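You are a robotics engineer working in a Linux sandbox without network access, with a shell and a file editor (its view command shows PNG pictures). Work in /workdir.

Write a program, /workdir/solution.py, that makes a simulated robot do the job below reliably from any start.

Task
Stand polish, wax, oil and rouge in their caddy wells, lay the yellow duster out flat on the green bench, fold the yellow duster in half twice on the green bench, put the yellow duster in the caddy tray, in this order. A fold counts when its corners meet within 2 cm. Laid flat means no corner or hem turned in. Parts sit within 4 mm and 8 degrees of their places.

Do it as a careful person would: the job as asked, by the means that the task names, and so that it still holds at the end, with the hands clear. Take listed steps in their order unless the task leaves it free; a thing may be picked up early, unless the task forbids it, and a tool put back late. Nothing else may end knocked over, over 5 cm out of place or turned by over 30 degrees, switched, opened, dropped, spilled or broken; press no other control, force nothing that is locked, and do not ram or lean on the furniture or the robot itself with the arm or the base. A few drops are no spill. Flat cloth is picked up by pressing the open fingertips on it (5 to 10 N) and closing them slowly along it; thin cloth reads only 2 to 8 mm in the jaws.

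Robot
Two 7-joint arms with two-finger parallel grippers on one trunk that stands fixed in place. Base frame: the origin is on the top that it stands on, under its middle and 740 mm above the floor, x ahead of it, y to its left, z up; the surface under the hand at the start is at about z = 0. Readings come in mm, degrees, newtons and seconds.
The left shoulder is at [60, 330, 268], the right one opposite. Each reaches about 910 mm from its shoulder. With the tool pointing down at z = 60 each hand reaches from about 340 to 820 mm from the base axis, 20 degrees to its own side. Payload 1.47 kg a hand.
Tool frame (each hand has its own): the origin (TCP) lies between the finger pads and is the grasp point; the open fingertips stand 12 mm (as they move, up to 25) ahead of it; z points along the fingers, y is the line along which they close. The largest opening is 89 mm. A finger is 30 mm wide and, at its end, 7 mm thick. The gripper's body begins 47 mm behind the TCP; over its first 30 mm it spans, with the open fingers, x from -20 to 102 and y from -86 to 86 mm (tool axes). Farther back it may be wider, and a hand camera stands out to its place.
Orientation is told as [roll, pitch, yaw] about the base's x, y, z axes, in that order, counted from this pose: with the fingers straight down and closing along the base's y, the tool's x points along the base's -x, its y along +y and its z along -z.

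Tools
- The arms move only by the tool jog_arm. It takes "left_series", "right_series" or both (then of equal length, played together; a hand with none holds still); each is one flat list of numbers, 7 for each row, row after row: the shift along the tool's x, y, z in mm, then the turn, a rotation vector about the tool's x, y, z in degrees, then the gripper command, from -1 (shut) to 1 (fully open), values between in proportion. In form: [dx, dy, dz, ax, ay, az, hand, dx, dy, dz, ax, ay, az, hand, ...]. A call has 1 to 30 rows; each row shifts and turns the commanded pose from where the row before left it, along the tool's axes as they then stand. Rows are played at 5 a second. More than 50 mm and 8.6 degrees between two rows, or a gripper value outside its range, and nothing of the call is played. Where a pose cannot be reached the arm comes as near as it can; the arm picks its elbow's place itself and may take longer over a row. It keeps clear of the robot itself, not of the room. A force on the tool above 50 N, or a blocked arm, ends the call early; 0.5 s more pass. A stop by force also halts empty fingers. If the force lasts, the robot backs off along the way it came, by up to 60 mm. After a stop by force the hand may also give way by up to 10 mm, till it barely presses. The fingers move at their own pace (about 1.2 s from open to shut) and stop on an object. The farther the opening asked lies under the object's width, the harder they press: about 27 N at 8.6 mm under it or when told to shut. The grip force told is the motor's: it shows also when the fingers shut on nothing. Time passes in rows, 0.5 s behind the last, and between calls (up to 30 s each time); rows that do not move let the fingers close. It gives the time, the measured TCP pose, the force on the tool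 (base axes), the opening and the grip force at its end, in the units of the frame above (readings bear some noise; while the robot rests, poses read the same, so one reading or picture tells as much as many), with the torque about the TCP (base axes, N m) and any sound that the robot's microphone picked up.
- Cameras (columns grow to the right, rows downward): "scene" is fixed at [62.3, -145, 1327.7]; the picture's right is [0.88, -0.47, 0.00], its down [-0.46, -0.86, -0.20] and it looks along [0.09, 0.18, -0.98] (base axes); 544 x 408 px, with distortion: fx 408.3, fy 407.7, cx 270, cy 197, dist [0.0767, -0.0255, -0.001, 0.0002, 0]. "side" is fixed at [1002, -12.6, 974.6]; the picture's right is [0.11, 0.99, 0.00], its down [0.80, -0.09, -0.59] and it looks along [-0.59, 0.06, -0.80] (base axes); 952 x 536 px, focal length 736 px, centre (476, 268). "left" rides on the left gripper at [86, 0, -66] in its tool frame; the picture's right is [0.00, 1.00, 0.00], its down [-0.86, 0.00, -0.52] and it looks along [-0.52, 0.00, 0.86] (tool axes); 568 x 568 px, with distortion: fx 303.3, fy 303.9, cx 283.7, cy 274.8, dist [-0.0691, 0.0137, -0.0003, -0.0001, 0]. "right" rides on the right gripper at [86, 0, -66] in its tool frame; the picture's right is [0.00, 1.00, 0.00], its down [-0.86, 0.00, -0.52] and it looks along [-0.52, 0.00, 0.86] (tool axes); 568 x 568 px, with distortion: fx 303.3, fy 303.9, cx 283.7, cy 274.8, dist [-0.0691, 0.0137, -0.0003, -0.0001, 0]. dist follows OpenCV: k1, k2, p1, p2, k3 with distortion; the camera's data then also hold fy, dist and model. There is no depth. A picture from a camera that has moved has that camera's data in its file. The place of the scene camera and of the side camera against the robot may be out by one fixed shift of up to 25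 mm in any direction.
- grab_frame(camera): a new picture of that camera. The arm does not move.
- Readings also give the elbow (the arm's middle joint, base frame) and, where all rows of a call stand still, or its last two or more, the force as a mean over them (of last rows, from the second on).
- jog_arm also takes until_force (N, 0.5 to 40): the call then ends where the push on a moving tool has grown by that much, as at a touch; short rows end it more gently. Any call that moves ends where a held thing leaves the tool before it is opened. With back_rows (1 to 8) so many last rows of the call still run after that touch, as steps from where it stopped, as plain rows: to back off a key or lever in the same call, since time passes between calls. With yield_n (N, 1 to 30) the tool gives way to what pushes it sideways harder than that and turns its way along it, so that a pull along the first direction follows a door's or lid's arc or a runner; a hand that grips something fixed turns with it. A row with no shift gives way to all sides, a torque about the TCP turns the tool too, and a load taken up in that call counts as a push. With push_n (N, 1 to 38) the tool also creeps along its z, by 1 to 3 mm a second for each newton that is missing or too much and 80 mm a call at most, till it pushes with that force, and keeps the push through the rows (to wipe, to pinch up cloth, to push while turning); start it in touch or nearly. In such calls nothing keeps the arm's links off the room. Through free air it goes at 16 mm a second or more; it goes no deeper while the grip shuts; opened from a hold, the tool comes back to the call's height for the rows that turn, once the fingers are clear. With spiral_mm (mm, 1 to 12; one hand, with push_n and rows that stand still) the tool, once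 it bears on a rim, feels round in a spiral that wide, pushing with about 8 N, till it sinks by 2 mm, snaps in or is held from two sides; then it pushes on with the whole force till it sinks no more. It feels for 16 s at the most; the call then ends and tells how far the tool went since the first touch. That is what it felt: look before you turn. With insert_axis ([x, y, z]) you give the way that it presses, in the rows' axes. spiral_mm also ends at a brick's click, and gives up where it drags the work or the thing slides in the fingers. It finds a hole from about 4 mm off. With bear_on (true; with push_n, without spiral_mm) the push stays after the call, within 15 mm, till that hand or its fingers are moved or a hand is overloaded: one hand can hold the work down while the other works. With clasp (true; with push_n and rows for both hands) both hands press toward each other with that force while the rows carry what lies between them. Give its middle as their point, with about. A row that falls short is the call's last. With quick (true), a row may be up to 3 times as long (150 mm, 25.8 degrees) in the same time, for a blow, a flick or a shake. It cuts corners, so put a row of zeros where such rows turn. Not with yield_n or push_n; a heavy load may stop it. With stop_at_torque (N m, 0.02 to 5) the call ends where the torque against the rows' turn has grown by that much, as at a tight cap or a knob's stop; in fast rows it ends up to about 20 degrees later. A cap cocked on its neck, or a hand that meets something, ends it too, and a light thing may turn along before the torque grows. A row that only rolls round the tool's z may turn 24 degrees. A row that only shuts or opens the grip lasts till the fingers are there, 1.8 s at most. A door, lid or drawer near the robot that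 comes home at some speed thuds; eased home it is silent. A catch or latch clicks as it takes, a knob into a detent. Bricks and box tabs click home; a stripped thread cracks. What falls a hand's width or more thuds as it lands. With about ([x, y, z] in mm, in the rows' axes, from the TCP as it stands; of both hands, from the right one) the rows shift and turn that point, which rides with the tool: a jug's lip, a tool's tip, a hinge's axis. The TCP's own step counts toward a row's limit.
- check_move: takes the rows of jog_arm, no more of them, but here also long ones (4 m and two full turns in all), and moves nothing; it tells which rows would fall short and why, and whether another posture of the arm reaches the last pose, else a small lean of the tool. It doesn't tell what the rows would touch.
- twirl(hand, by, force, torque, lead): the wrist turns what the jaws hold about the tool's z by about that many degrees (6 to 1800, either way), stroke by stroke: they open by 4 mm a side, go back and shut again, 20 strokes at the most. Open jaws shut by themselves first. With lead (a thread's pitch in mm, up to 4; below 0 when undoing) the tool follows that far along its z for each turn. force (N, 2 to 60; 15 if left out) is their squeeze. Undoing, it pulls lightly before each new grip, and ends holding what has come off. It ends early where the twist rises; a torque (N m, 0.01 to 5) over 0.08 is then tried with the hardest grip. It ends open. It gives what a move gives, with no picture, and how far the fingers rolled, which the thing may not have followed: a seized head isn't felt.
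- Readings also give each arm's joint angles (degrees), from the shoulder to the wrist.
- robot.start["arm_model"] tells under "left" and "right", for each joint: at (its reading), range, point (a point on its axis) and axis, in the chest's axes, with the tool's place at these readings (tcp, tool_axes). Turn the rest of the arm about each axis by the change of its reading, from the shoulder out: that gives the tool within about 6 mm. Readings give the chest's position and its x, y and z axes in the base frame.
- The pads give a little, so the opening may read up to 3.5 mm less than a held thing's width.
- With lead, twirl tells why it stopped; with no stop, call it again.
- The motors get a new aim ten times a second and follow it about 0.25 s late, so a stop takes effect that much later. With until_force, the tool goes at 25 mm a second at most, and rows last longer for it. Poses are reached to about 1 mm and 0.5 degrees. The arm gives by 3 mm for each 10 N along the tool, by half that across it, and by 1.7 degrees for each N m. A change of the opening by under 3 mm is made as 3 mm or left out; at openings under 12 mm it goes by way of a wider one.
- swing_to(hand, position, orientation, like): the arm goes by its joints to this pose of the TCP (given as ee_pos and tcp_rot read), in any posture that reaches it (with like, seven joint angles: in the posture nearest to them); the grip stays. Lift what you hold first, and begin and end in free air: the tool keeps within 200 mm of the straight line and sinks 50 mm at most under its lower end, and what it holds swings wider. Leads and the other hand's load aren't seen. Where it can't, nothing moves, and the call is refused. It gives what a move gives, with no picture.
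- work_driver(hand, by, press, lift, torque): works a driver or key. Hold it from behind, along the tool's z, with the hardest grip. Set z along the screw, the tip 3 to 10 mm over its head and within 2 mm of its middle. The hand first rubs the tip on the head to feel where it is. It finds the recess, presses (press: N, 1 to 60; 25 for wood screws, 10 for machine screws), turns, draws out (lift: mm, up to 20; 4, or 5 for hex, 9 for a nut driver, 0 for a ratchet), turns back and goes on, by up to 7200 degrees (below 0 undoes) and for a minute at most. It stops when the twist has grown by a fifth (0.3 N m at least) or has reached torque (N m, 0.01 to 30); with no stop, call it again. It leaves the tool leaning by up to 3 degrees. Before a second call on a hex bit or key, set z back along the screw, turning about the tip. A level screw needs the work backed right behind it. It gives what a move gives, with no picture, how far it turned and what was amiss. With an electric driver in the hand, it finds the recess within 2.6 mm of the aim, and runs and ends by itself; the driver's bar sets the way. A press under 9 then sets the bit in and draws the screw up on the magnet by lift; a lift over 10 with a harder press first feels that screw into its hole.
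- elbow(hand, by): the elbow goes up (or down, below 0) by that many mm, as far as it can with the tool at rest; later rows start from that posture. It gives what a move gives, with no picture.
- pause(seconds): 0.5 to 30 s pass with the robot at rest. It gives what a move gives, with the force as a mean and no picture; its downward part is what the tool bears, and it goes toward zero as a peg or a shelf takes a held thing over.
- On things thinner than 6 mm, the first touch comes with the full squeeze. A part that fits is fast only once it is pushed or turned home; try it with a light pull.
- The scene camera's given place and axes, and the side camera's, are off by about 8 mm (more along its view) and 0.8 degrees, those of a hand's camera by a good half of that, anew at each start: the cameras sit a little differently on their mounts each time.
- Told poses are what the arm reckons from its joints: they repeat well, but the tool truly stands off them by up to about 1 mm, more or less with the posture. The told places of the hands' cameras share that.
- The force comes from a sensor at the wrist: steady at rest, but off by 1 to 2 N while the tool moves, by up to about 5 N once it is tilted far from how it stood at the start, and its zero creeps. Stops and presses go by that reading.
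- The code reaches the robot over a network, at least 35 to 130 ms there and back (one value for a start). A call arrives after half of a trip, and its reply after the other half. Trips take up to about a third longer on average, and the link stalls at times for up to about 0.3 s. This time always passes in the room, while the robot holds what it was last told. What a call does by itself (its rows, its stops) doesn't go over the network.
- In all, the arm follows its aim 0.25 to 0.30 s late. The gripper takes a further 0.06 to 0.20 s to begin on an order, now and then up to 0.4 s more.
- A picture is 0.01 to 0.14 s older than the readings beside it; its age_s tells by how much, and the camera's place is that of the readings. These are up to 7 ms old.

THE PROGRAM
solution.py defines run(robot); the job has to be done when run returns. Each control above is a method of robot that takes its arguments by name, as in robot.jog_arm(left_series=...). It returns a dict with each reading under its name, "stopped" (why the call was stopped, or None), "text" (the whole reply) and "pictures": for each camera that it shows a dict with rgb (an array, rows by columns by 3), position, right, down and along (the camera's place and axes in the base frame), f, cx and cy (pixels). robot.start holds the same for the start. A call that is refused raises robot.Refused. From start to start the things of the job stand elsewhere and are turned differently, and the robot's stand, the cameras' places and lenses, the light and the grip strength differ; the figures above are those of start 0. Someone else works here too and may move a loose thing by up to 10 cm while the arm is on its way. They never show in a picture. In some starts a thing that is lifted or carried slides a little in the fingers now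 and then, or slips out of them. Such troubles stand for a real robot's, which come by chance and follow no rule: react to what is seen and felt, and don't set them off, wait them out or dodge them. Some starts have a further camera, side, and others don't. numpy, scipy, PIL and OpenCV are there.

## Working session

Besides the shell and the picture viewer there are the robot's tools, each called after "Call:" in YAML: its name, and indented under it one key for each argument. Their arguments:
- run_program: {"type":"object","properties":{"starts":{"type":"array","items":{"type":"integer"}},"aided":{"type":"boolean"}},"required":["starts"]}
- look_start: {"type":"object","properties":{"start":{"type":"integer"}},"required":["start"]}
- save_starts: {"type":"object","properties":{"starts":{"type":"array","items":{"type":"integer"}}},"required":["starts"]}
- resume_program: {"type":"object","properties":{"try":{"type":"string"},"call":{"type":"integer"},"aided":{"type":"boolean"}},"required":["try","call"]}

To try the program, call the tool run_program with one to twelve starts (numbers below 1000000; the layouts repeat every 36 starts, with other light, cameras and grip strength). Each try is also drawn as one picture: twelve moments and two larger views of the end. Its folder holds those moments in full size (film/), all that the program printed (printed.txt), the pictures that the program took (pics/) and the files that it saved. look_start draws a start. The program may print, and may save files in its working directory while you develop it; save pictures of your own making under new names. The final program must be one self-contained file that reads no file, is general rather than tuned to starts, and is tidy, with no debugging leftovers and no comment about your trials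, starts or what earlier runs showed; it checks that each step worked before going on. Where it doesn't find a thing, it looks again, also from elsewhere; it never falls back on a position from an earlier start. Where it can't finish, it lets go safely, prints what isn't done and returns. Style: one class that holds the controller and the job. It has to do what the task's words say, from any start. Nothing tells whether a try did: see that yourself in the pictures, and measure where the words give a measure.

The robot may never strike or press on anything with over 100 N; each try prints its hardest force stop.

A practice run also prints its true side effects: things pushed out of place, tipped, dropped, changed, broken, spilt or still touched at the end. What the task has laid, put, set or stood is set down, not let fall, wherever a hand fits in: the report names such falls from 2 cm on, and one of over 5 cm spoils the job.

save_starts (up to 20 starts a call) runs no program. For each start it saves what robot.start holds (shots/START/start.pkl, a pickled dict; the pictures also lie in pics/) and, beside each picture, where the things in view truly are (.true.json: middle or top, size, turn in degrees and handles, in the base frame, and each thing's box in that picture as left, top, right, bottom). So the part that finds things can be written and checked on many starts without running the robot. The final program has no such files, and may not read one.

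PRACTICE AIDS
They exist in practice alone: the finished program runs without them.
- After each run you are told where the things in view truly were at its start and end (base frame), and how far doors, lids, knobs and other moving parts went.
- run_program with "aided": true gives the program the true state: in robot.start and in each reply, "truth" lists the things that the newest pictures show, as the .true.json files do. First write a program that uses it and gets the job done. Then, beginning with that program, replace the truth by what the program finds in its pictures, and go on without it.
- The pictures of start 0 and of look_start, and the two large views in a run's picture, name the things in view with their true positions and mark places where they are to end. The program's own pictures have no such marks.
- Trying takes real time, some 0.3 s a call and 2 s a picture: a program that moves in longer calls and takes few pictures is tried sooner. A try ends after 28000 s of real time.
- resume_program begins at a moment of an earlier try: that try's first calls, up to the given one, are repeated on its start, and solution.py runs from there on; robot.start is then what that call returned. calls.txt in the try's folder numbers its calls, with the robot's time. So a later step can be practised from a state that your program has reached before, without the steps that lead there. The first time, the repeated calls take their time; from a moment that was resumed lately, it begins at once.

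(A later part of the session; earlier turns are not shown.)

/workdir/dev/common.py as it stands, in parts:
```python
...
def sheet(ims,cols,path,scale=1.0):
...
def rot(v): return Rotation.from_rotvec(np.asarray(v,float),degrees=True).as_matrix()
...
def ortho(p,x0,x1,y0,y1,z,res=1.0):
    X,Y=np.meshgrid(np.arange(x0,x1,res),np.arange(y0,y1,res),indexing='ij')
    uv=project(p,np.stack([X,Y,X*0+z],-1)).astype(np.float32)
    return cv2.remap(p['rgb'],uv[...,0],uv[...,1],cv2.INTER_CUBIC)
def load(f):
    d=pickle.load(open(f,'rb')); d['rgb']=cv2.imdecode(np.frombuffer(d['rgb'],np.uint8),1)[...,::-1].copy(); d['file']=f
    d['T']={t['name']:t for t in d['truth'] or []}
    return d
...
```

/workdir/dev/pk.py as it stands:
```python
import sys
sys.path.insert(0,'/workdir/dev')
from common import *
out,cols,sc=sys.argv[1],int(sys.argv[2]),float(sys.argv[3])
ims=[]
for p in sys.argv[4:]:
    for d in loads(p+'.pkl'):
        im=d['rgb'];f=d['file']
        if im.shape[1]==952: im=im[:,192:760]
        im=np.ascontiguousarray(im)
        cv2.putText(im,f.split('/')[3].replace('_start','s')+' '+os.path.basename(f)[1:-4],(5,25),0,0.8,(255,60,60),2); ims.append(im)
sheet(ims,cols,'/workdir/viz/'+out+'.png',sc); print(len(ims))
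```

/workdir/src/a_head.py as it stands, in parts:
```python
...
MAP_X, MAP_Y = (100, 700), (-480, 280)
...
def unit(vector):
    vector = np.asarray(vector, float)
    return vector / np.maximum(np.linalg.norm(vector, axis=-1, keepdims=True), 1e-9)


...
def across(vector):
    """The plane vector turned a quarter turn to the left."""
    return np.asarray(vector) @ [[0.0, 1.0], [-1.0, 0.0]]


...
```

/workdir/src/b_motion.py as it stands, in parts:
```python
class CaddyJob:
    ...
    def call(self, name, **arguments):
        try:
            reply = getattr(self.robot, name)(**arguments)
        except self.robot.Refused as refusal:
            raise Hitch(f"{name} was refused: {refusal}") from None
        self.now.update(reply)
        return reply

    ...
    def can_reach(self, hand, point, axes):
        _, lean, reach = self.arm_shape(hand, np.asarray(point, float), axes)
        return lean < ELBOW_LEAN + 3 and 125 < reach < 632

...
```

```bash
cd /workdir; cut -c1-290 runs/008_start0/log.txt | sed 's/\.[0-9]//g'; head -5 runs/008_start12/log.txt | cut -c1-290| sed 's/\.[0-9]//g'; python3 dev/pk.py t2 2 1 '008_start12/p*'
```

```text
[1 1s 1r] start ['left', [386, 254, 333], [81, -47, -44, 123, -31, 93, -133], [69, 524, 493], [-13, 108, 405], -166] ['right', [380, -93, 329], [48, -16, -10, 116, -2, 79, -140], [46, -359, 563], [36, 95, 445], -143]
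[3 4s 5r] straight ['left', [385, 254, 333], [20, -28, -5, 126, -2, 82, -163], [-25, 367, 551], [-13, 107, 405], -166] ['right', [380, -93, 329], [48, -16, -10, 116, -2, 79, -140], [46, -359, 563], [36, 95, 445], -143]
[4 9s 11r] look ['left', [329, -13, 479], [-15, -27, 46, 95, 22, 88, 34], [-32, 266, 544], [-53, 95, 521], 55] ['right', [329, -470, 259], [-10, -35, -14, 142, -8, 72, -19], [-68, -318, 537], [-27, 113, 330], -27]
[5 9s 13r] snap look [[371, -63, 1], [417, -174, 5], [308, -81, 41], [298, -28, 12]] 62 0
[7 14s 19r] near ['left', [264, 29, 70], [50, -2, 5, 150, 0, 32, 55], [80, 298, 563], [-55, 82, 292], 55] ['right', [265, -252, 68], [12, -36, 12, 177, 11, 39, 13], [-70, -347, 534], [21, 115, 151], 21]
[8 17s 22r] hang ['left', [420, 23, 369], [41, -0, -1, 94, -0, 86, 40], [98, 297, 561], [-40, 80, 528], 40] ['right', [420, -246, 370], [4, -20, 6, 113, 2, 86, 10], [7, -327, 560], [13, 100, 457], 13]
[9 19s 25r] far hang ['left', [569, 22, 360], [42, 13, -9, 83, -6, 71, 34], [152, 256, 541], [-34, 66, 562], 34] ['right', [569, -246, 360], [3, -4, 6, 105, -2, 64, 10], [86, -322, 564], [10, 84, 490], 10]
[10 23s 30r] near lay ['left', [255, 24, 80], [51, -1, 2, 144, 11, 43, 44], [88, 292, 562], [-52, 80, 319], 52] ['right', [254, -246, 79], [11, -30, 9, 170, 10, 50, 12], [-45, -343, 546], [19, 110, 189], 19]
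[11 25s 34r] near hang ['left', [250, 23, 359], [46, -9, -1, 105, 17, 101, 46], [63, 328, 565], [-46, 89, 488], 46] ['right', [250, -247, 360], [9, -31, 3, 122, 7, 112, 13], [-48, -346, 544], [15, 111, 419], 15]
[12 29s 39r] far lay ['left', [564, 22, 79], [40, 33, -10, 97, 7, 50, 26], [220, 205, 485], [-31, 47, 518], 31] ['right', [565, -248, 79], [6, 19, 2, 117, -1, 42, 10], [207, -310, 525], [9, 60, 440], 9]
[13 31s 45r] x bar ['left', [568, -113, 90], [46, 49, -8, 66, 7, 64, 37], [243, 149, 418], [-41, 30, 602], 41] ['right', [263, -111, 89], [28, -20, 20, 161, 11, 38, 38], [2, -340, 560], [46, 99, 233], 46]
[14 33s 48r] x bar up ['left', [567, -124, 208], [45, 49, -7, 47, 6, 83, 39], [245, 152, 420], [-41, 30, 633], 42] ['right', [262, -124, 209], [28, -37, 15, 151, 10, 65, 36], [-68, -382, 532], [45, 115, 284], 45]
[15 37s 53r] fold2 ['left', [415, 30, 101], [65, 10, -25, 128, 7, 42, 124], [122, 249, 547], [-40, 70, 395], 129] ['right', [415, -108, 99], [4, 2, 27, 137, -1, 40, 123], [115, -300, 559], [31, 77, 351], 122]
[16 38s 56r] fold2 up ['left', [415, 29, 229], [65, -0, -24, 117, -0, 63, 130], [99, 298, 562], [-40, 80, 442], 130] ['right', [415, -108, 230], [4, -10, 26, 127, 5, 62, 117], [49, -307, 564], [31, 89, 400], 122]
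[17 41s 60r] tray hang ['left', [345, 418, 231], [38, -50, -43, 145, -33, 78, 104], [-77, 484, 482], [17, 114, 305], 72] ['right', [346, 281, 231], [37, 35, 35, 78, -16, 58, 162], [203, -181, 483], [62, 49, 573], 152]
[18 44s 65r] tray lay ['left', [503, 420, 89], [102, -23, -112, 129, -31, 45, 100], [136, 451, 528], [11, 70, 383], 78] ['right', [503, 282, 88], [39, 57, 24, 62, -26, 46, 155], [255, -137, 385], [53, 25, 608], 143]
[19 47s 70r] back ['left', [415, 300, 300], [58, -34, -41, 127, -22, 80, 115], [20, 461, 531], [-4, 103, 396], 94] ['right', [415, 0, 229], [10, 3, 33, 112, -2, 64, 134], [117, -289, 557], [42, 76, 460], 132]
[20 51s 73r] look ['left', [329, -15, 477], [92, -17, -29, 95, -14, 86, 63], [88, 373, 561], [-54, 94, 523], 55] ['right', [327, -470, 259], [2, -38, -24, 142, -15, 74, -12], [-83, -357, 528], [-27, 114, 328], -27]
[21 51s 75r] snap look [[371, -63, 1], [417, -175, 4], [308, -81, 42], [298, -28, 12]] 62 0
[24 56s 83r] near ['left', [265, 29, 70], [49, -2, 6, 150, 0, 32, 55], [80, 297, 563], [-55, 82, 292], 55] ['right', [264, -252, 69], [2, -38, 26, 176, 24, 41, 4], [-88, -312, 526], [21, 116, 150], 20]
[25 59s 87r] hang ['left', [420, 23, 369], [40, -0, -0, 94, 0, 86, 40], [97, 297, 561], [-40, 80, 528], 40] ['right', [421, -247, 369], [-11, -21, 19, 113, 7, 86, 5], [2, -301, 559], [12, 100, 456], 12]
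[26 60s 90r] far hang ['left', [569, 22, 360], [42, 13, -9, 82, -6, 71, 34], [153, 257, 540], [-34, 66, 562], 34] ['right', [570, -246, 359], [-12, -4, 21, 104, -0, 65, 9], [89, -316, 564], [10, 84, 492], 10]
[27 63s 94r] near lay ['left', [254, 22, 80], [50, -1, 3, 144, 12, 42, 44], [87, 291, 562], [-52, 81, 318], 52] ['right', [254, -246, 79], [-0, -32, 24, 169, 20, 52, 5], [-57, -308, 540], [19, 110, 189], 19]
[28 66s 98r] near hang ['left', [250, 21, 359], [50, -9, -4, 105, 17, 100, 47], [65, 330, 566], [-46, 89, 489], 46] ['right', [250, -246, 360], [-4, -32, 13, 122, 10, 114, 7], [-53, -309, 541], [15, 111, 420], 15]
[29 69s 102r] far lay ['left', [565, 21, 79], [41, 33, -11, 96, 8, 51, 25], [222, 202, 483], [-31, 46, 521], 31] ['right', [565, -246, 79], [-4, 20, 14, 117, -7, 43, 14], [210, -329, 525], [9, 60, 441], 9]
[30 73s 107r] x bar ['left', [567, -111, 88], [47, 49, -9, 68, 7, 63, 37], [240, 148, 419], [-41, 31, 599], 41] ['right', [263, -111, 90], [15, -22, 34, 161, 20, 39, 31], [-17, -320, 554], [46, 99, 233], 46]
[31 74s 109r] x bar up ['left', [567, -124, 209], [45, 49, -8, 47, 6, 83, 39], [245, 152, 418], [-41, 30, 634], 41] ['right', [262, -125, 209], [16, -40, 25, 151, 17, 66, 29], [-93, -351, 522], [45, 116, 282], 45]
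[32 78s 114r] fold2 ['left', [415, 28, 100], [63, 10, -23, 127, 6, 42, 125], [123, 249, 547], [-40, 70, 398], 130] ['right', [414, -108, 100], [-14, 2, 46, 138, -3, 40, 124], [116, -304, 558], [32, 78, 350], 122]
[33 80s 117r] fold2 up ['left', [414, 30, 229], [63, -1, -23, 117, -0, 63, 130], [97, 301, 562], [-40, 80, 440], 130] ['right', [415, -108, 230], [-13, -13, 42, 126, 9, 63, 113], [41, -289, 561], [31, 89, 401], 121]
[34 83s 121r] tray hang ['left', [346, 418, 230], [38, -50, -43, 145, -33, 78, 104], [-75, 484, 484], [16, 114, 306], 72] ['right', [346, 281, 230], [30, 39, 47, 77, -26, 60, 167], [225, -188, 472], [62, 49, 573], 152]
[35 86s 124r] tray lay ['left', [504, 420, 90], [101, -23, -111, 129, -31, 45, 101], [135, 453, 528], [11, 71, 383], 78] ['right', [504, 282, 90], [34, 60, 34, 61, -36, 49, 159], [269, -147, 376], [53, 25, 610], 143]
[36 89s 129r] back ['left', [414, 300, 300], [58, -34, -41, 127, -22, 80, 116], [19, 463, 530], [-4, 104, 394], 94] ['right', [412, 1, 228], [-8, 4, 53, 113, -3, 63, 136], [121, -297, 558], [43, 77, 457], 133]
[1 1s 1r] start ['left', [472, 425, 288], [-38, -11, 22, 118, 4, 72, 163], [63, 307, 565], [13, 90, 438], 167] ['right', [493, -6, 279], [18, 13, 21, 93, -4, 74, -139], [162, -276, 542], [36, 67, 531], -143]
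[2 2s 2r] straight ['left', [472, 425, 288], [-38, -11, 22, 118, 4, 72, 163], [63, 307, 565], [13, 90, 438], 167] ['right', [493, -6, 279], [18, 13, 21, 93, -4, 74, -139], [162, -276, 542], [36, 67, 531], -143]
[3 7s 9r] look ['left', [329, -14, 478], [12, -19, 31, 96, 9, 84, 44], [1, 314, 559], [-54, 95, 521], 54] ['right', [329, -470, 259], [-28, -34, 0, 142, 0, 71, -28], [-47, -272, 540], [-27, 114, 329], -27]
[4 7s 11r] snap look [[385, 35, 1], [482, 7, 1], [331, -12, 53], [269, 8, 1]] 61 0
[6 12s 17r] near ['left', [266, 29, 70], [50, -2, 4, 150, -0, 32, 55], [80, 297, 562], [-55, 82, 293], 55] ['right', [264, -252, 69], [0, -39, 29, 176, 27, 42, 3], [-90, -304, 524], [21, 116, 151], 21]
2
```

View /workdir/viz/t2.png

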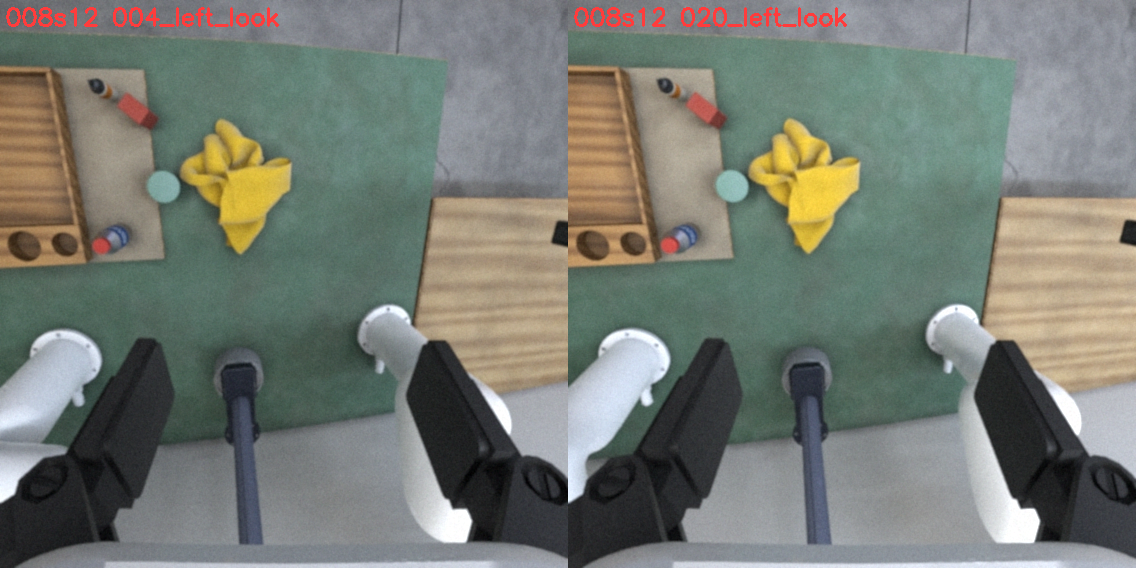

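```bash
cd /workdir; sed -i 's/return lean < ELBOW_LEAN + 3 and 125 < reach < 632/return lean < ELBOW_LEAN + 3 and 140 < reach < 636/' src/b_motion.py; cat > src/c_vision.py <<'E'
    # ---------------------------------------------------------------- pictures

    def picture(self):
        view = dict(self.call("grab_frame", camera="left")["pictures"]["left"])
        view["image"] = cv2.GaussianBlur(view["rgb"].astype(np.float32), (0, 0), 0.7)
        return view

    def camera(self, view, mount=None):
        mount = self.mount if mount is None else mount
        axes = np.column_stack([view["right"], view["down"], view["along"]])
        return view["position"] + axes @ mount[:3], axes @ rot(mount[3:])

    def project(self, view, points, mount=None):
        eye, axes = self.camera(view, mount)
        local = (points - eye) @ axes
        x, y = (np.clip(local[..., k] / np.maximum(local[..., 2], 1), -1.6, 1.6) for k in (0, 1))
        k1, k2, p1, p2, k3 = view.get("dist", [0] * 5)
        r = x * x + y * y
        gain = 1 + r * (k1 + r * (k2 + r * k3))
        column = view["f"] * (x * gain + 2 * p1 * x * y + p2 * (r + 2 * x * x)) + view["cx"]
        row = view.get("fy", view["f"]) * (y * gain + p1 * (r + 2 * y * y) + 2 * p2 * x * y) + view["cy"]
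        return np.stack([column, row], -1)

    @staticmethod
    def sample(image, pixels):
        pixels = pixels.astype(np.float32)
        return cv2.remap(image, pixels[..., 0], pixels[..., 1], cv2.INTER_LINEAR)

    def colours_at(self, view, places, height):
        points = np.concatenate([places, np.full(places.shape[:-1] + (1,), height)], -1)
        return self.sample(view["image"], self.project(view, points))

    def plan_view(self, view, xs, ys, height):
        """The picture laid onto a level plane; rows follow xs and columns ys."""
        return self.colours_at(view, np.stack(np.meshgrid(xs, ys, indexing="ij"), -1), height)

    # ---------------------------------------------------------------- seeing the duster

    @staticmethod
    def yellowness(colours):
        red, green, blue = np.moveaxis(colours, -1, 0)
        return (np.minimum(red, 1.1 * green) - blue - 1.2 * np.maximum(red - 1.3 * green, 0)) / (colours.max(-1) + 12)

    def outline(self, view, height=1.5, xs=np.arange(*MAP_X), ys=np.arange(*MAP_Y)):
        """The duster's outline, anticlockwise in steps of 2 mm, or None."""
        colours = self.plan_view(view, xs, ys, height)
        yellow = self.yellowness(colours)
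        if np.sum(yellow > 0.45) < 2000:
            return None
        level = np.median(yellow[yellow > 0.45])
        core = cv2.morphologyEx((yellow > 0.8 * level).astype(np.uint8), cv2.MORPH_OPEN, np.ones((5, 5), np.uint8))
        mask = ((yellow > 0.55 * level) & (cv2.dilate(core, np.ones((21, 21), np.uint8)) > 0)).astype(np.uint8)
        mask = cv2.morphologyEx(mask, cv2.MORPH_OPEN, np.ones((3, 3), np.uint8))
        mask = cv2.morphologyEx(mask, cv2.MORPH_CLOSE, np.ones((5, 5), np.uint8))
        contours = cv2.findContours(mask, cv2.RETR_EXTERNAL, cv2.CHAIN_APPROX_NONE)[0]
        if not contours or max(map(cv2.contourArea, contours)) < 2000:
            return None
        ring = max(contours, key=cv2.contourArea)[:, 0, ::-1] + np.array([xs[0], ys[0]], float)
        if cv2.contourArea(ring.astype(np.float32), True) < 0:
            ring = ring[::-1]
        ring = np.mean([np.roll(ring, shift, 0) for shift in range(-2, 3)], 0)
        run = np.r_[0, np.cumsum(np.linalg.norm(np.roll(ring, -1, 0) - ring, axis=1))]
        return np.column_stack([np.interp(np.arange(0, run[-1], 2.0), run[:-1], ring[:, k]) for k in (0, 1)])

    @staticmethod
    def bends(ring, span):
        """Inner angle at each point of the outline, between the points so many steps away."""
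        ahead, behind = np.roll(ring, -span, 0) - ring, np.roll(ring, span, 0) - ring
        return np.degrees(np.arctan2(np.sum(across(ahead) * behind, 1), np.sum(ahead * behind, 1))) % 360

E
cat > dev/load_sol.py <<'E'
import sys; sys.path[:0]=['/workdir/dev']
from common import *
def build(*parts):
    ns={'__name__':'sol'}
    exec(compile(''.join(open('/workdir/src/%s.py'%p).read() for p in parts),'sol','exec'),ns); return ns
class FakeRobot:
    start=start(0)
    class Refused(Exception): pass
def view(d):
    d['image']=cv2.GaussianBlur(d['rgb'].astype(np.float32),(0,0),0.7); return d
def job(ns):
    j=ns['CaddyJob'](FakeRobot); j.note=lambda *a:None; j.mark=lambda *a:None; return j
E
cat > dev/t_feat.py <<'E'
from load_sol import *
ns=build('a_head','b_motion','c_vision'); globals().update({k:v for k,v in ns.items() if not k.startswith('__')})
j=job(ns)
ims=[]
files=sorted(glob.glob('/workdir/runs/00[67]_*/p*left_[le]*.pkl'))
for f in files[::4][:30]:
    d=view(load(f)); ring=j.outline(d)
    res=1.3
    im=np.ascontiguousarray(ortho(d,180,640,-330,130,1.5,res)[::-1,::-1])
    P=lambda c:(int((130-c[1])/res),int((640-c[0])/res))
    n=across(unit(np.roll(ring,-2,0)-np.roll(ring,2,0)))
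    B=lambda ds:j.colours_at(d,ring[:,None]+n[:,None]*np.array(ds)[:,None],1.5)[...,1].mean(1)
    shadow=B([-6,-8,-10])/B([-26,-30,-34]); rim=B([2,3,4])/B([10,14,18])
    for p,q,s,r in zip(ring,n,shadow,rim):
        c=int(np.clip((1-s)*255/0.25,0,255)); cv2.circle(im,P(p-16*q),1,(c,255-c,0),-1)
        c=int(np.clip((1-r)*255/0.25,0,255)); cv2.circle(im,P(p-22*q),1,(c,0,255-c),-1)
        im[min(max(P(p)[1],0),im.shape[0]-1),min(max(P(p)[0],0),im.shape[1]-1)]=255
    for c in d['T']['yellow duster']['own_corners']: cv2.circle(im,P(c),4,(255,0,0),1)
    ims.append(im)
sheet(ims,5,'/workdir/viz/t1.png')
E
cd dev; python3 t_feat.py
```

```text
/workdir/dev/t_feat.py:13: RuntimeWarning: divide by zero encountered in divide
  shadow=B([-6,-8,-10])/B([-26,-30,-34]); rim=B([2,3,4])/B([10,14,18])
/workdir/dev/t_feat.py:13: RuntimeWarning: invalid value encountered in divide
  shadow=B([-6,-8,-10])/B([-26,-30,-34]); rim=B([2,3,4])/B([10,14,18])
Traceback (most recent call last):
  File "/workdir/dev/t_feat.py", line 15, in <module>
    c=int(np.clip((1-s)*255/0.25,0,255)); cv2.circle(im,P(p-16*q),1,(c,255-c,0),-1)
ValueError: cannot convert float NaN to integer
```

View /workdir/viz/t1.png

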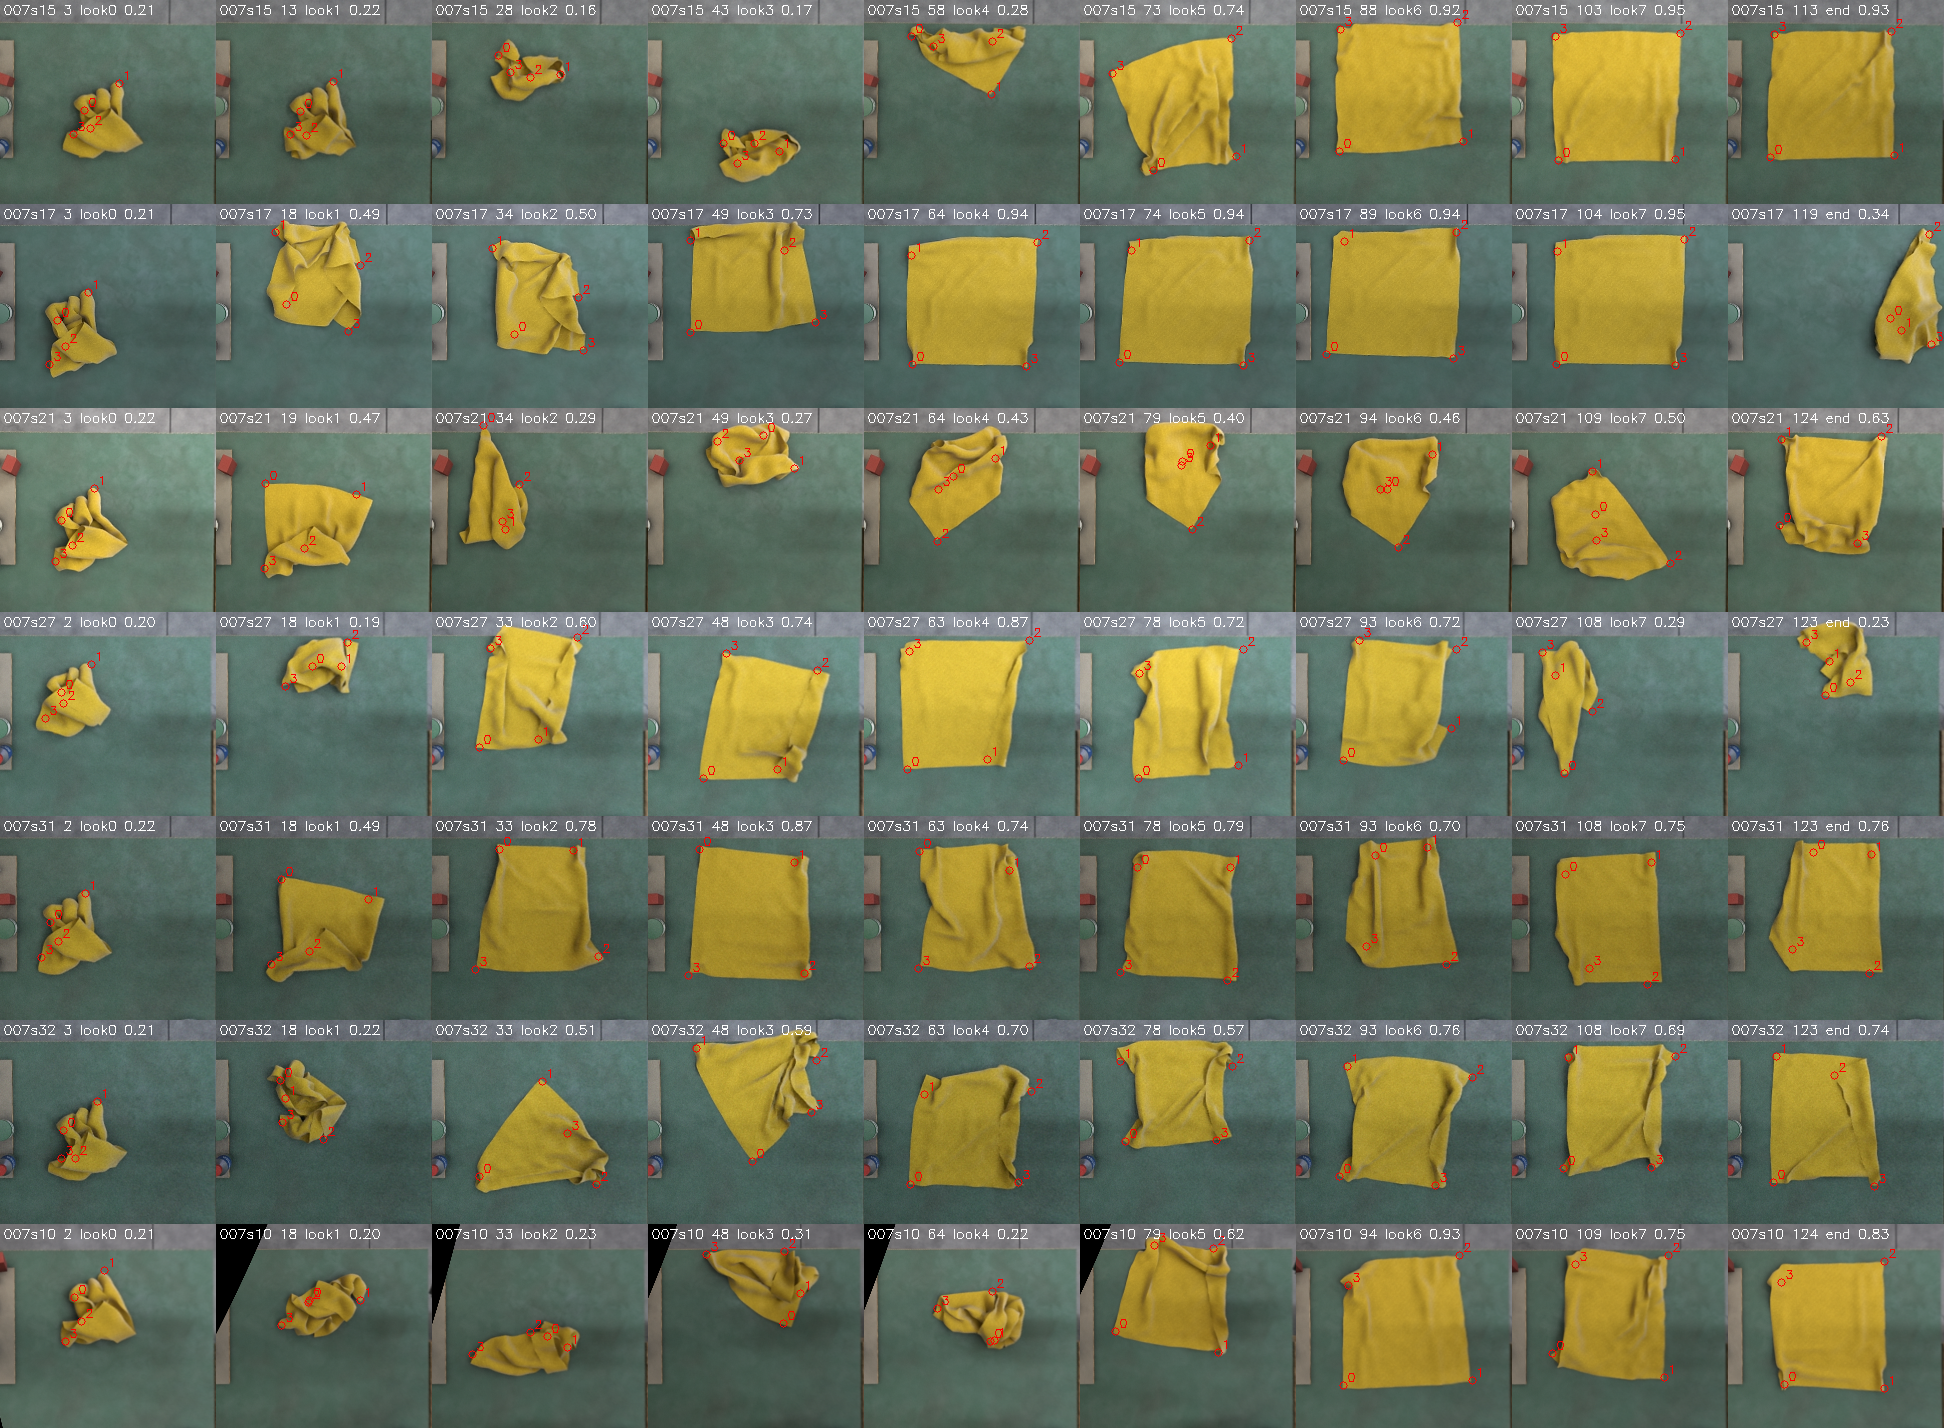

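```bash
cd /workdir/dev; sed -i 's/\[...,1\].mean(1)$/[...,1].mean(1)+1/' t_feat.py; python3 t_feat.py && echo ok
```

```text
ok
```

View /workdir/viz/t1.png

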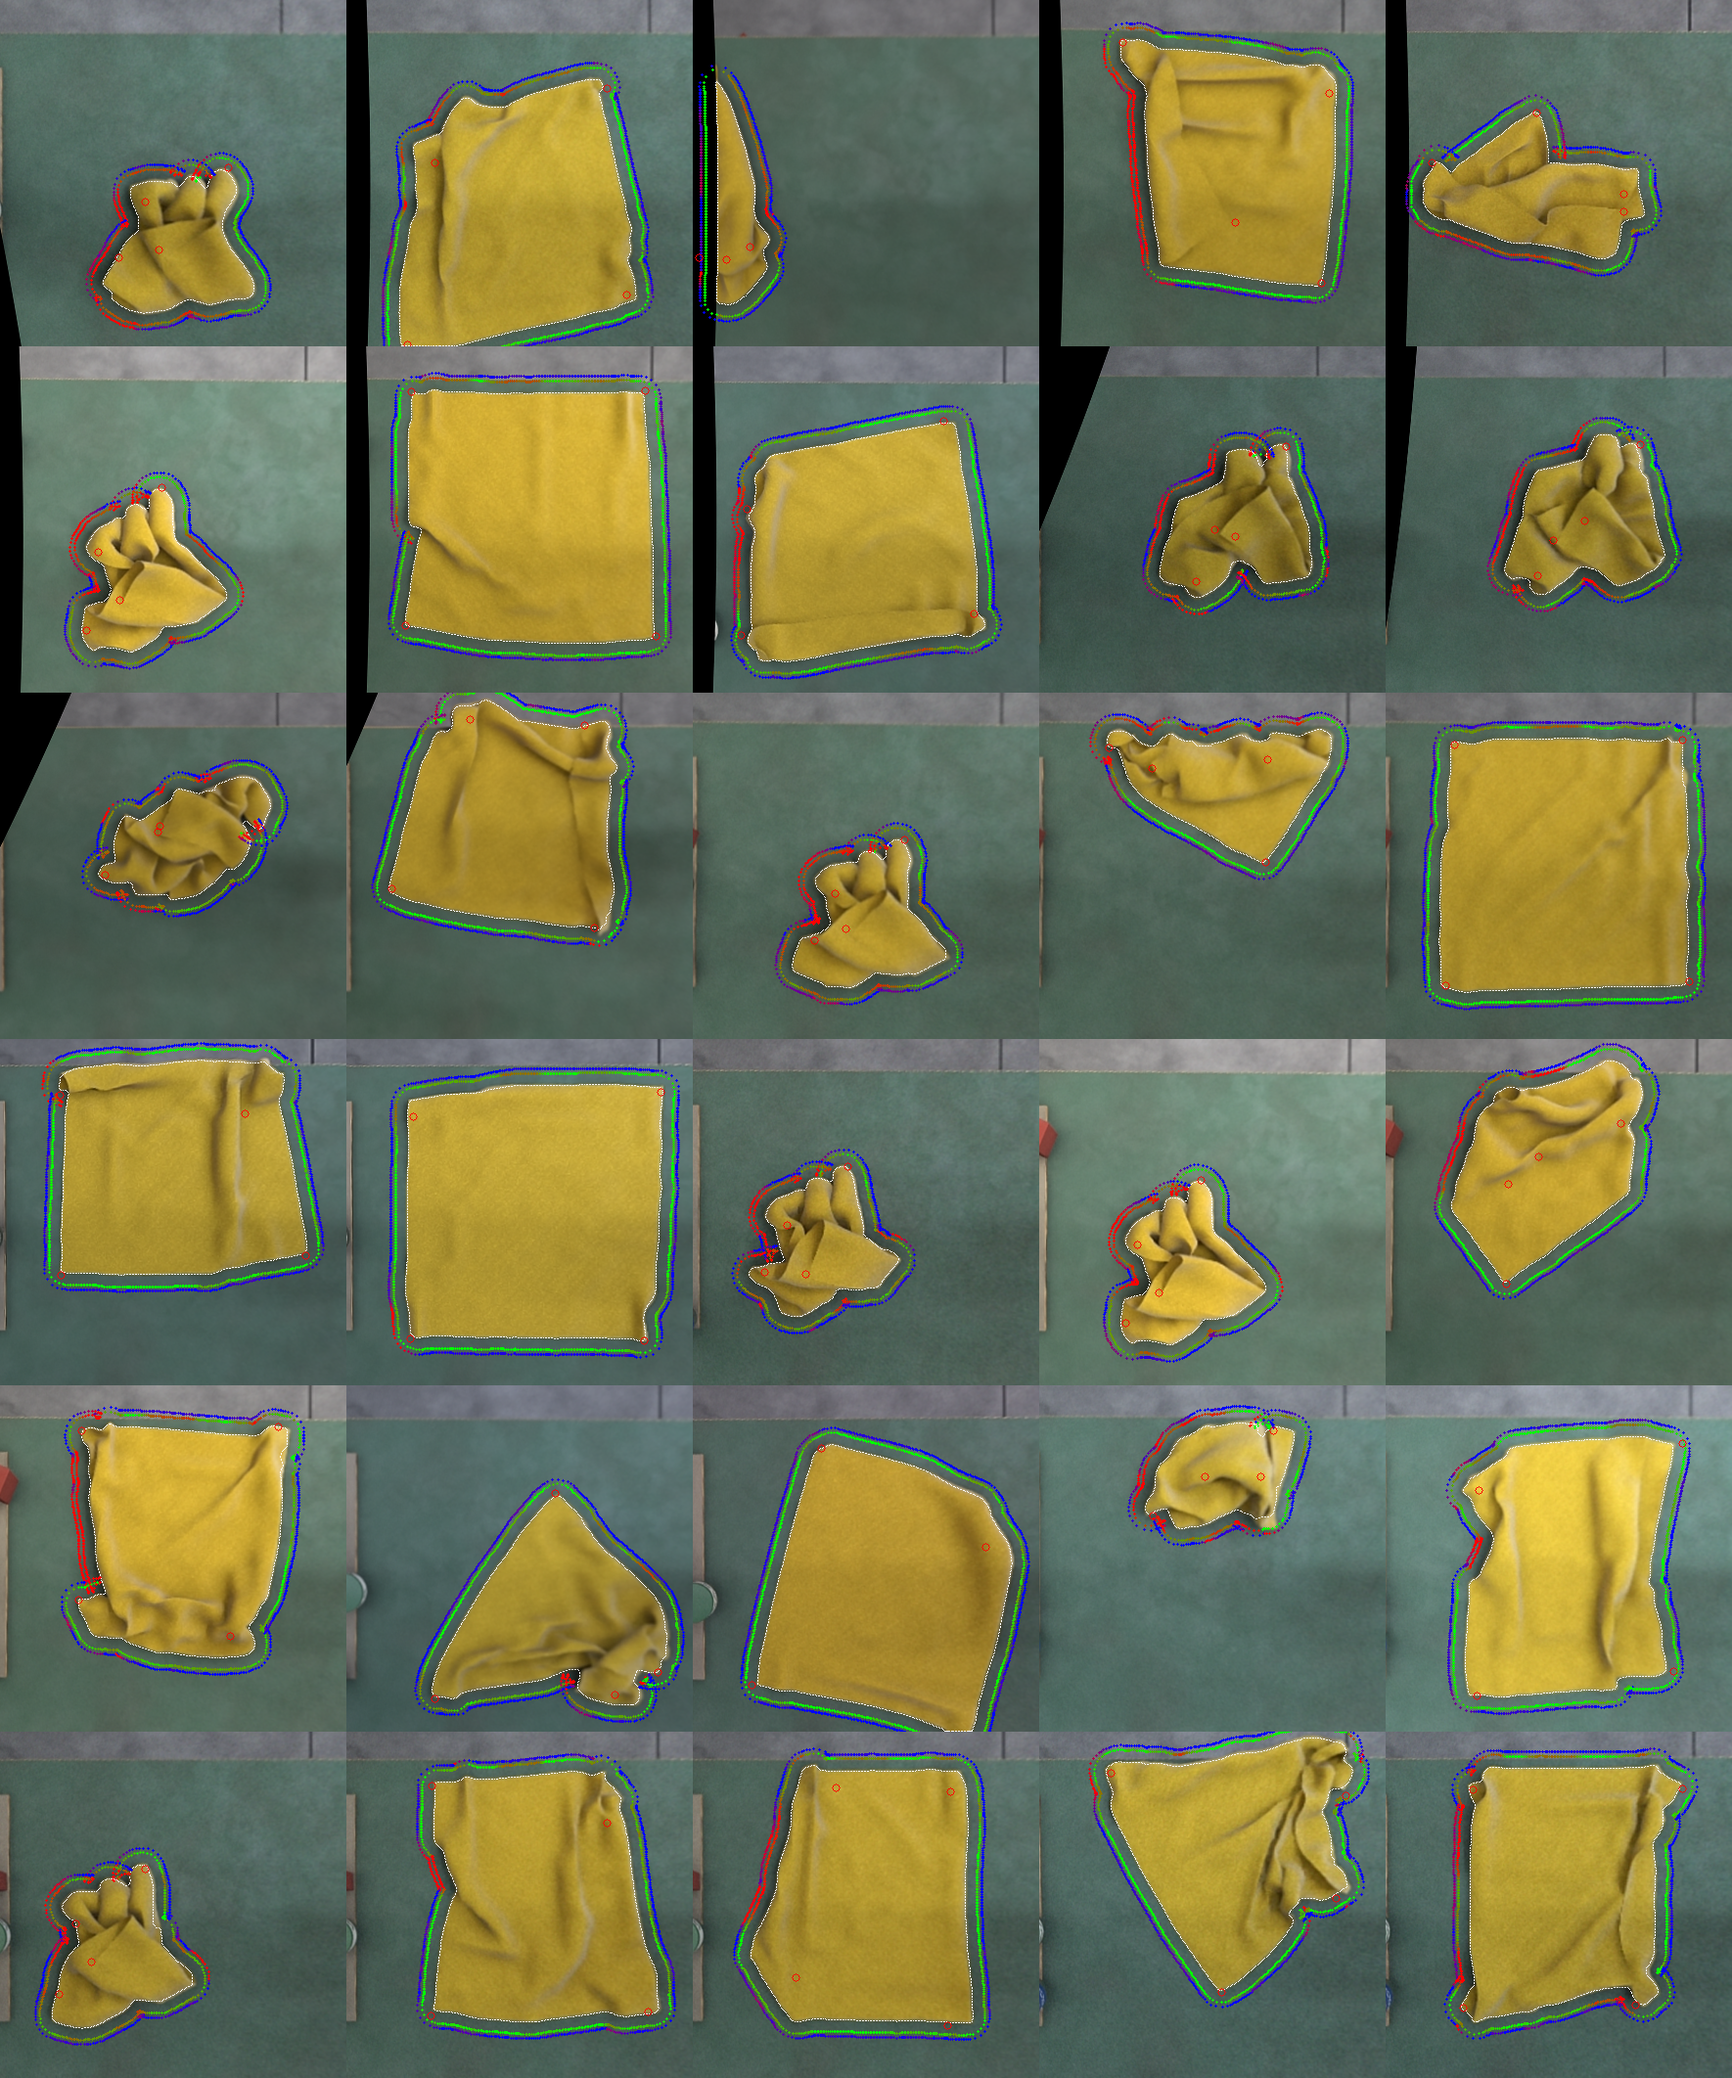

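```bash
cd /workdir/dev; cat > t_corner.py <<'E'
from load_sol import *
ns=build('a_head','b_motion','c_vision'); globals().update({k:v for k,v in ns.items() if not k.startswith('__')})
j=job(ns)
files=sorted(sum([glob.glob('/workdir/runs/%s_*/p*left_%s*.pkl'%(r,t)) for r in sys.argv[1:] for t in ('look','end')],[]))
X=[];Y=[];O=[]
for f in files:
    d=view(load(f)); 
    if d.get('mount') is not None: j.mount=d['mount']
    ring=j.outline(d); t=d['T'].get('yellow duster')
    if ring is None or t is None: continue
    if '007_start0' in f: continue
    T=np.array(t['own_corners'])
    n=across(unit(np.roll(ring,-2,0)-np.roll(ring,2,0)))
    col=j.colours_at(d,ring[:,None]+n[:,None]*np.array([-30,-7,3,8,14,20.])[:,None],1.5)+1
    if col.min()<1.5: pass
    G=np.log(col[...,1]); Yl=j.yellowness(col)
    a6,a16,a30=j.bends(ring,6),j.bends(ring,16),j.bends(ring,30)
    s=(a6+a16)/2; N=len(ring)
    for i in range(N):
        if s[i]<150 and np.argmin(s[np.arange(i-10,i+11)%N])==10:
            w=np.r_[i-22:i-4,i+5:i+23]%N
            dist=np.linalg.norm(T[:,:2]-ring[i],axis=1); k=np.argmin(dist)
            X.append([abs(a6[i]-100)/20,abs(a16[i]-93)/20,abs(a30[i]-92)/20,np.abs(a6[np.r_[i-30:i-7,i+8:i+31]%N]-180).mean()/10,
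               np.clip(G[w,0]-G[w,1],0,0.4).mean()*10,G[w,2:].std()*10,Yl[w,2:].std()*20,np.clip(Yl[w,4]-Yl[w,2],0,1).mean()*20])
            Y.append(dist[k]<14); O.append(t['lies_open'])
X=np.array(X);Y=np.array(Y);O=np.array(O);print(X.shape,Y.mean())
from scipy.optimize import minimize
def fit(cols):
    A=np.c_[np.ones(len(X)),X[:,cols]]
    r=minimize(lambda w:np.sum(np.logaddexp(0,-(2*Y-1)*(A@w)))+0.5*np.sum(w[1:]**2),np.zeros(A.shape[1]))
    p=1/(1+np.exp(-A@r.x)); print(cols,round(r.fun,1),r.x.round(2),'hi',Y[p>0.7].mean().round(2),(p>0.7).sum(),'lo',Y[p<0.2].mean().round(2),(p<0.2).sum())
fit(list(range(8)))
for k in range(8): fit([c for c in range(8) if c!=k])
fit([0,1,3]);fit([0,1,3,5]);fit([1,3,5,7]);fit([0,1,5,7])
E
python3 t_corner.py 006 007
```

```text
(626, 8) 0.31629392971246006
[0, 1, 2, 3, 4, 5, 6, 7] 281.2 [ 2.52 -1.37 -0.34 -0.16  0.55 -0.73 -0.61 -0.6  -0.04] hi 0.84 70 lo 0.07 282
[1, 2, 3, 4, 5, 6, 7] 307.7 [ 1.96 -0.92 -0.04  0.59 -0.8  -0.65 -0.63 -0.19] hi 0.91 43 lo 0.12 258
[0, 2, 3, 4, 5, 6, 7] 282.8 [ 2.57 -1.51 -0.34  0.51 -0.7  -0.62 -0.64 -0.04] hi 0.88 68 lo 0.08 282
[0, 1, 3, 4, 5, 6, 7] 281.8 [ 2.5  -1.35 -0.47  0.53 -0.76 -0.59 -0.6  -0.03] hi 0.87 67 lo 0.08 281
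[0, 1, 2, 4, 5, 6, 7] 286.4 [ 2.43 -1.4  -0.26 -0.11 -0.59 -0.36 -0.25 -0.03] hi 0.87 67 lo 0.09 282
[0, 1, 2, 3, 5, 6, 7] 291.1 [ 2.45 -1.42 -0.24 -0.25  0.37 -0.84 -0.46 -0.29] hi 0.8 55 lo 0.07 270
[0, 1, 2, 3, 4, 6, 7] 285.7 [ 2.36 -1.4  -0.35 -0.12  0.36 -0.84 -0.93  0.09] hi 0.87 63 lo 0.08 274
[0, 1, 2, 3, 4, 5, 7] 282.3 [ 2.26 -1.38 -0.35 -0.17  0.48 -0.72 -0.69 -0.12] hi 0.85 66 lo 0.08 282
[0, 1, 2, 3, 4, 5, 6] 281.2 [ 2.49 -1.38 -0.34 -0.16  0.55 -0.74 -0.6  -0.62] hi 0.86 69 lo 0.07 281
[0, 1, 3] 305.2 [ 1.4  -1.48 -0.44 -0.17] hi 0.74 31 lo 0.07 262
[0, 1, 3, 5] 294.9 [ 1.79 -1.44 -0.47  0.22 -0.86] hi 0.76 45 lo 0.07 261
[1, 3, 5, 7] 321.6 [ 1.67 -0.98  0.31 -0.94 -0.56] hi 0.89 19 lo 0.13 238
[0, 1, 5, 7] 294.6 [ 2.27 -1.4  -0.39 -0.7  -0.3 ] hi 0.84 49 lo 0.09 270
```

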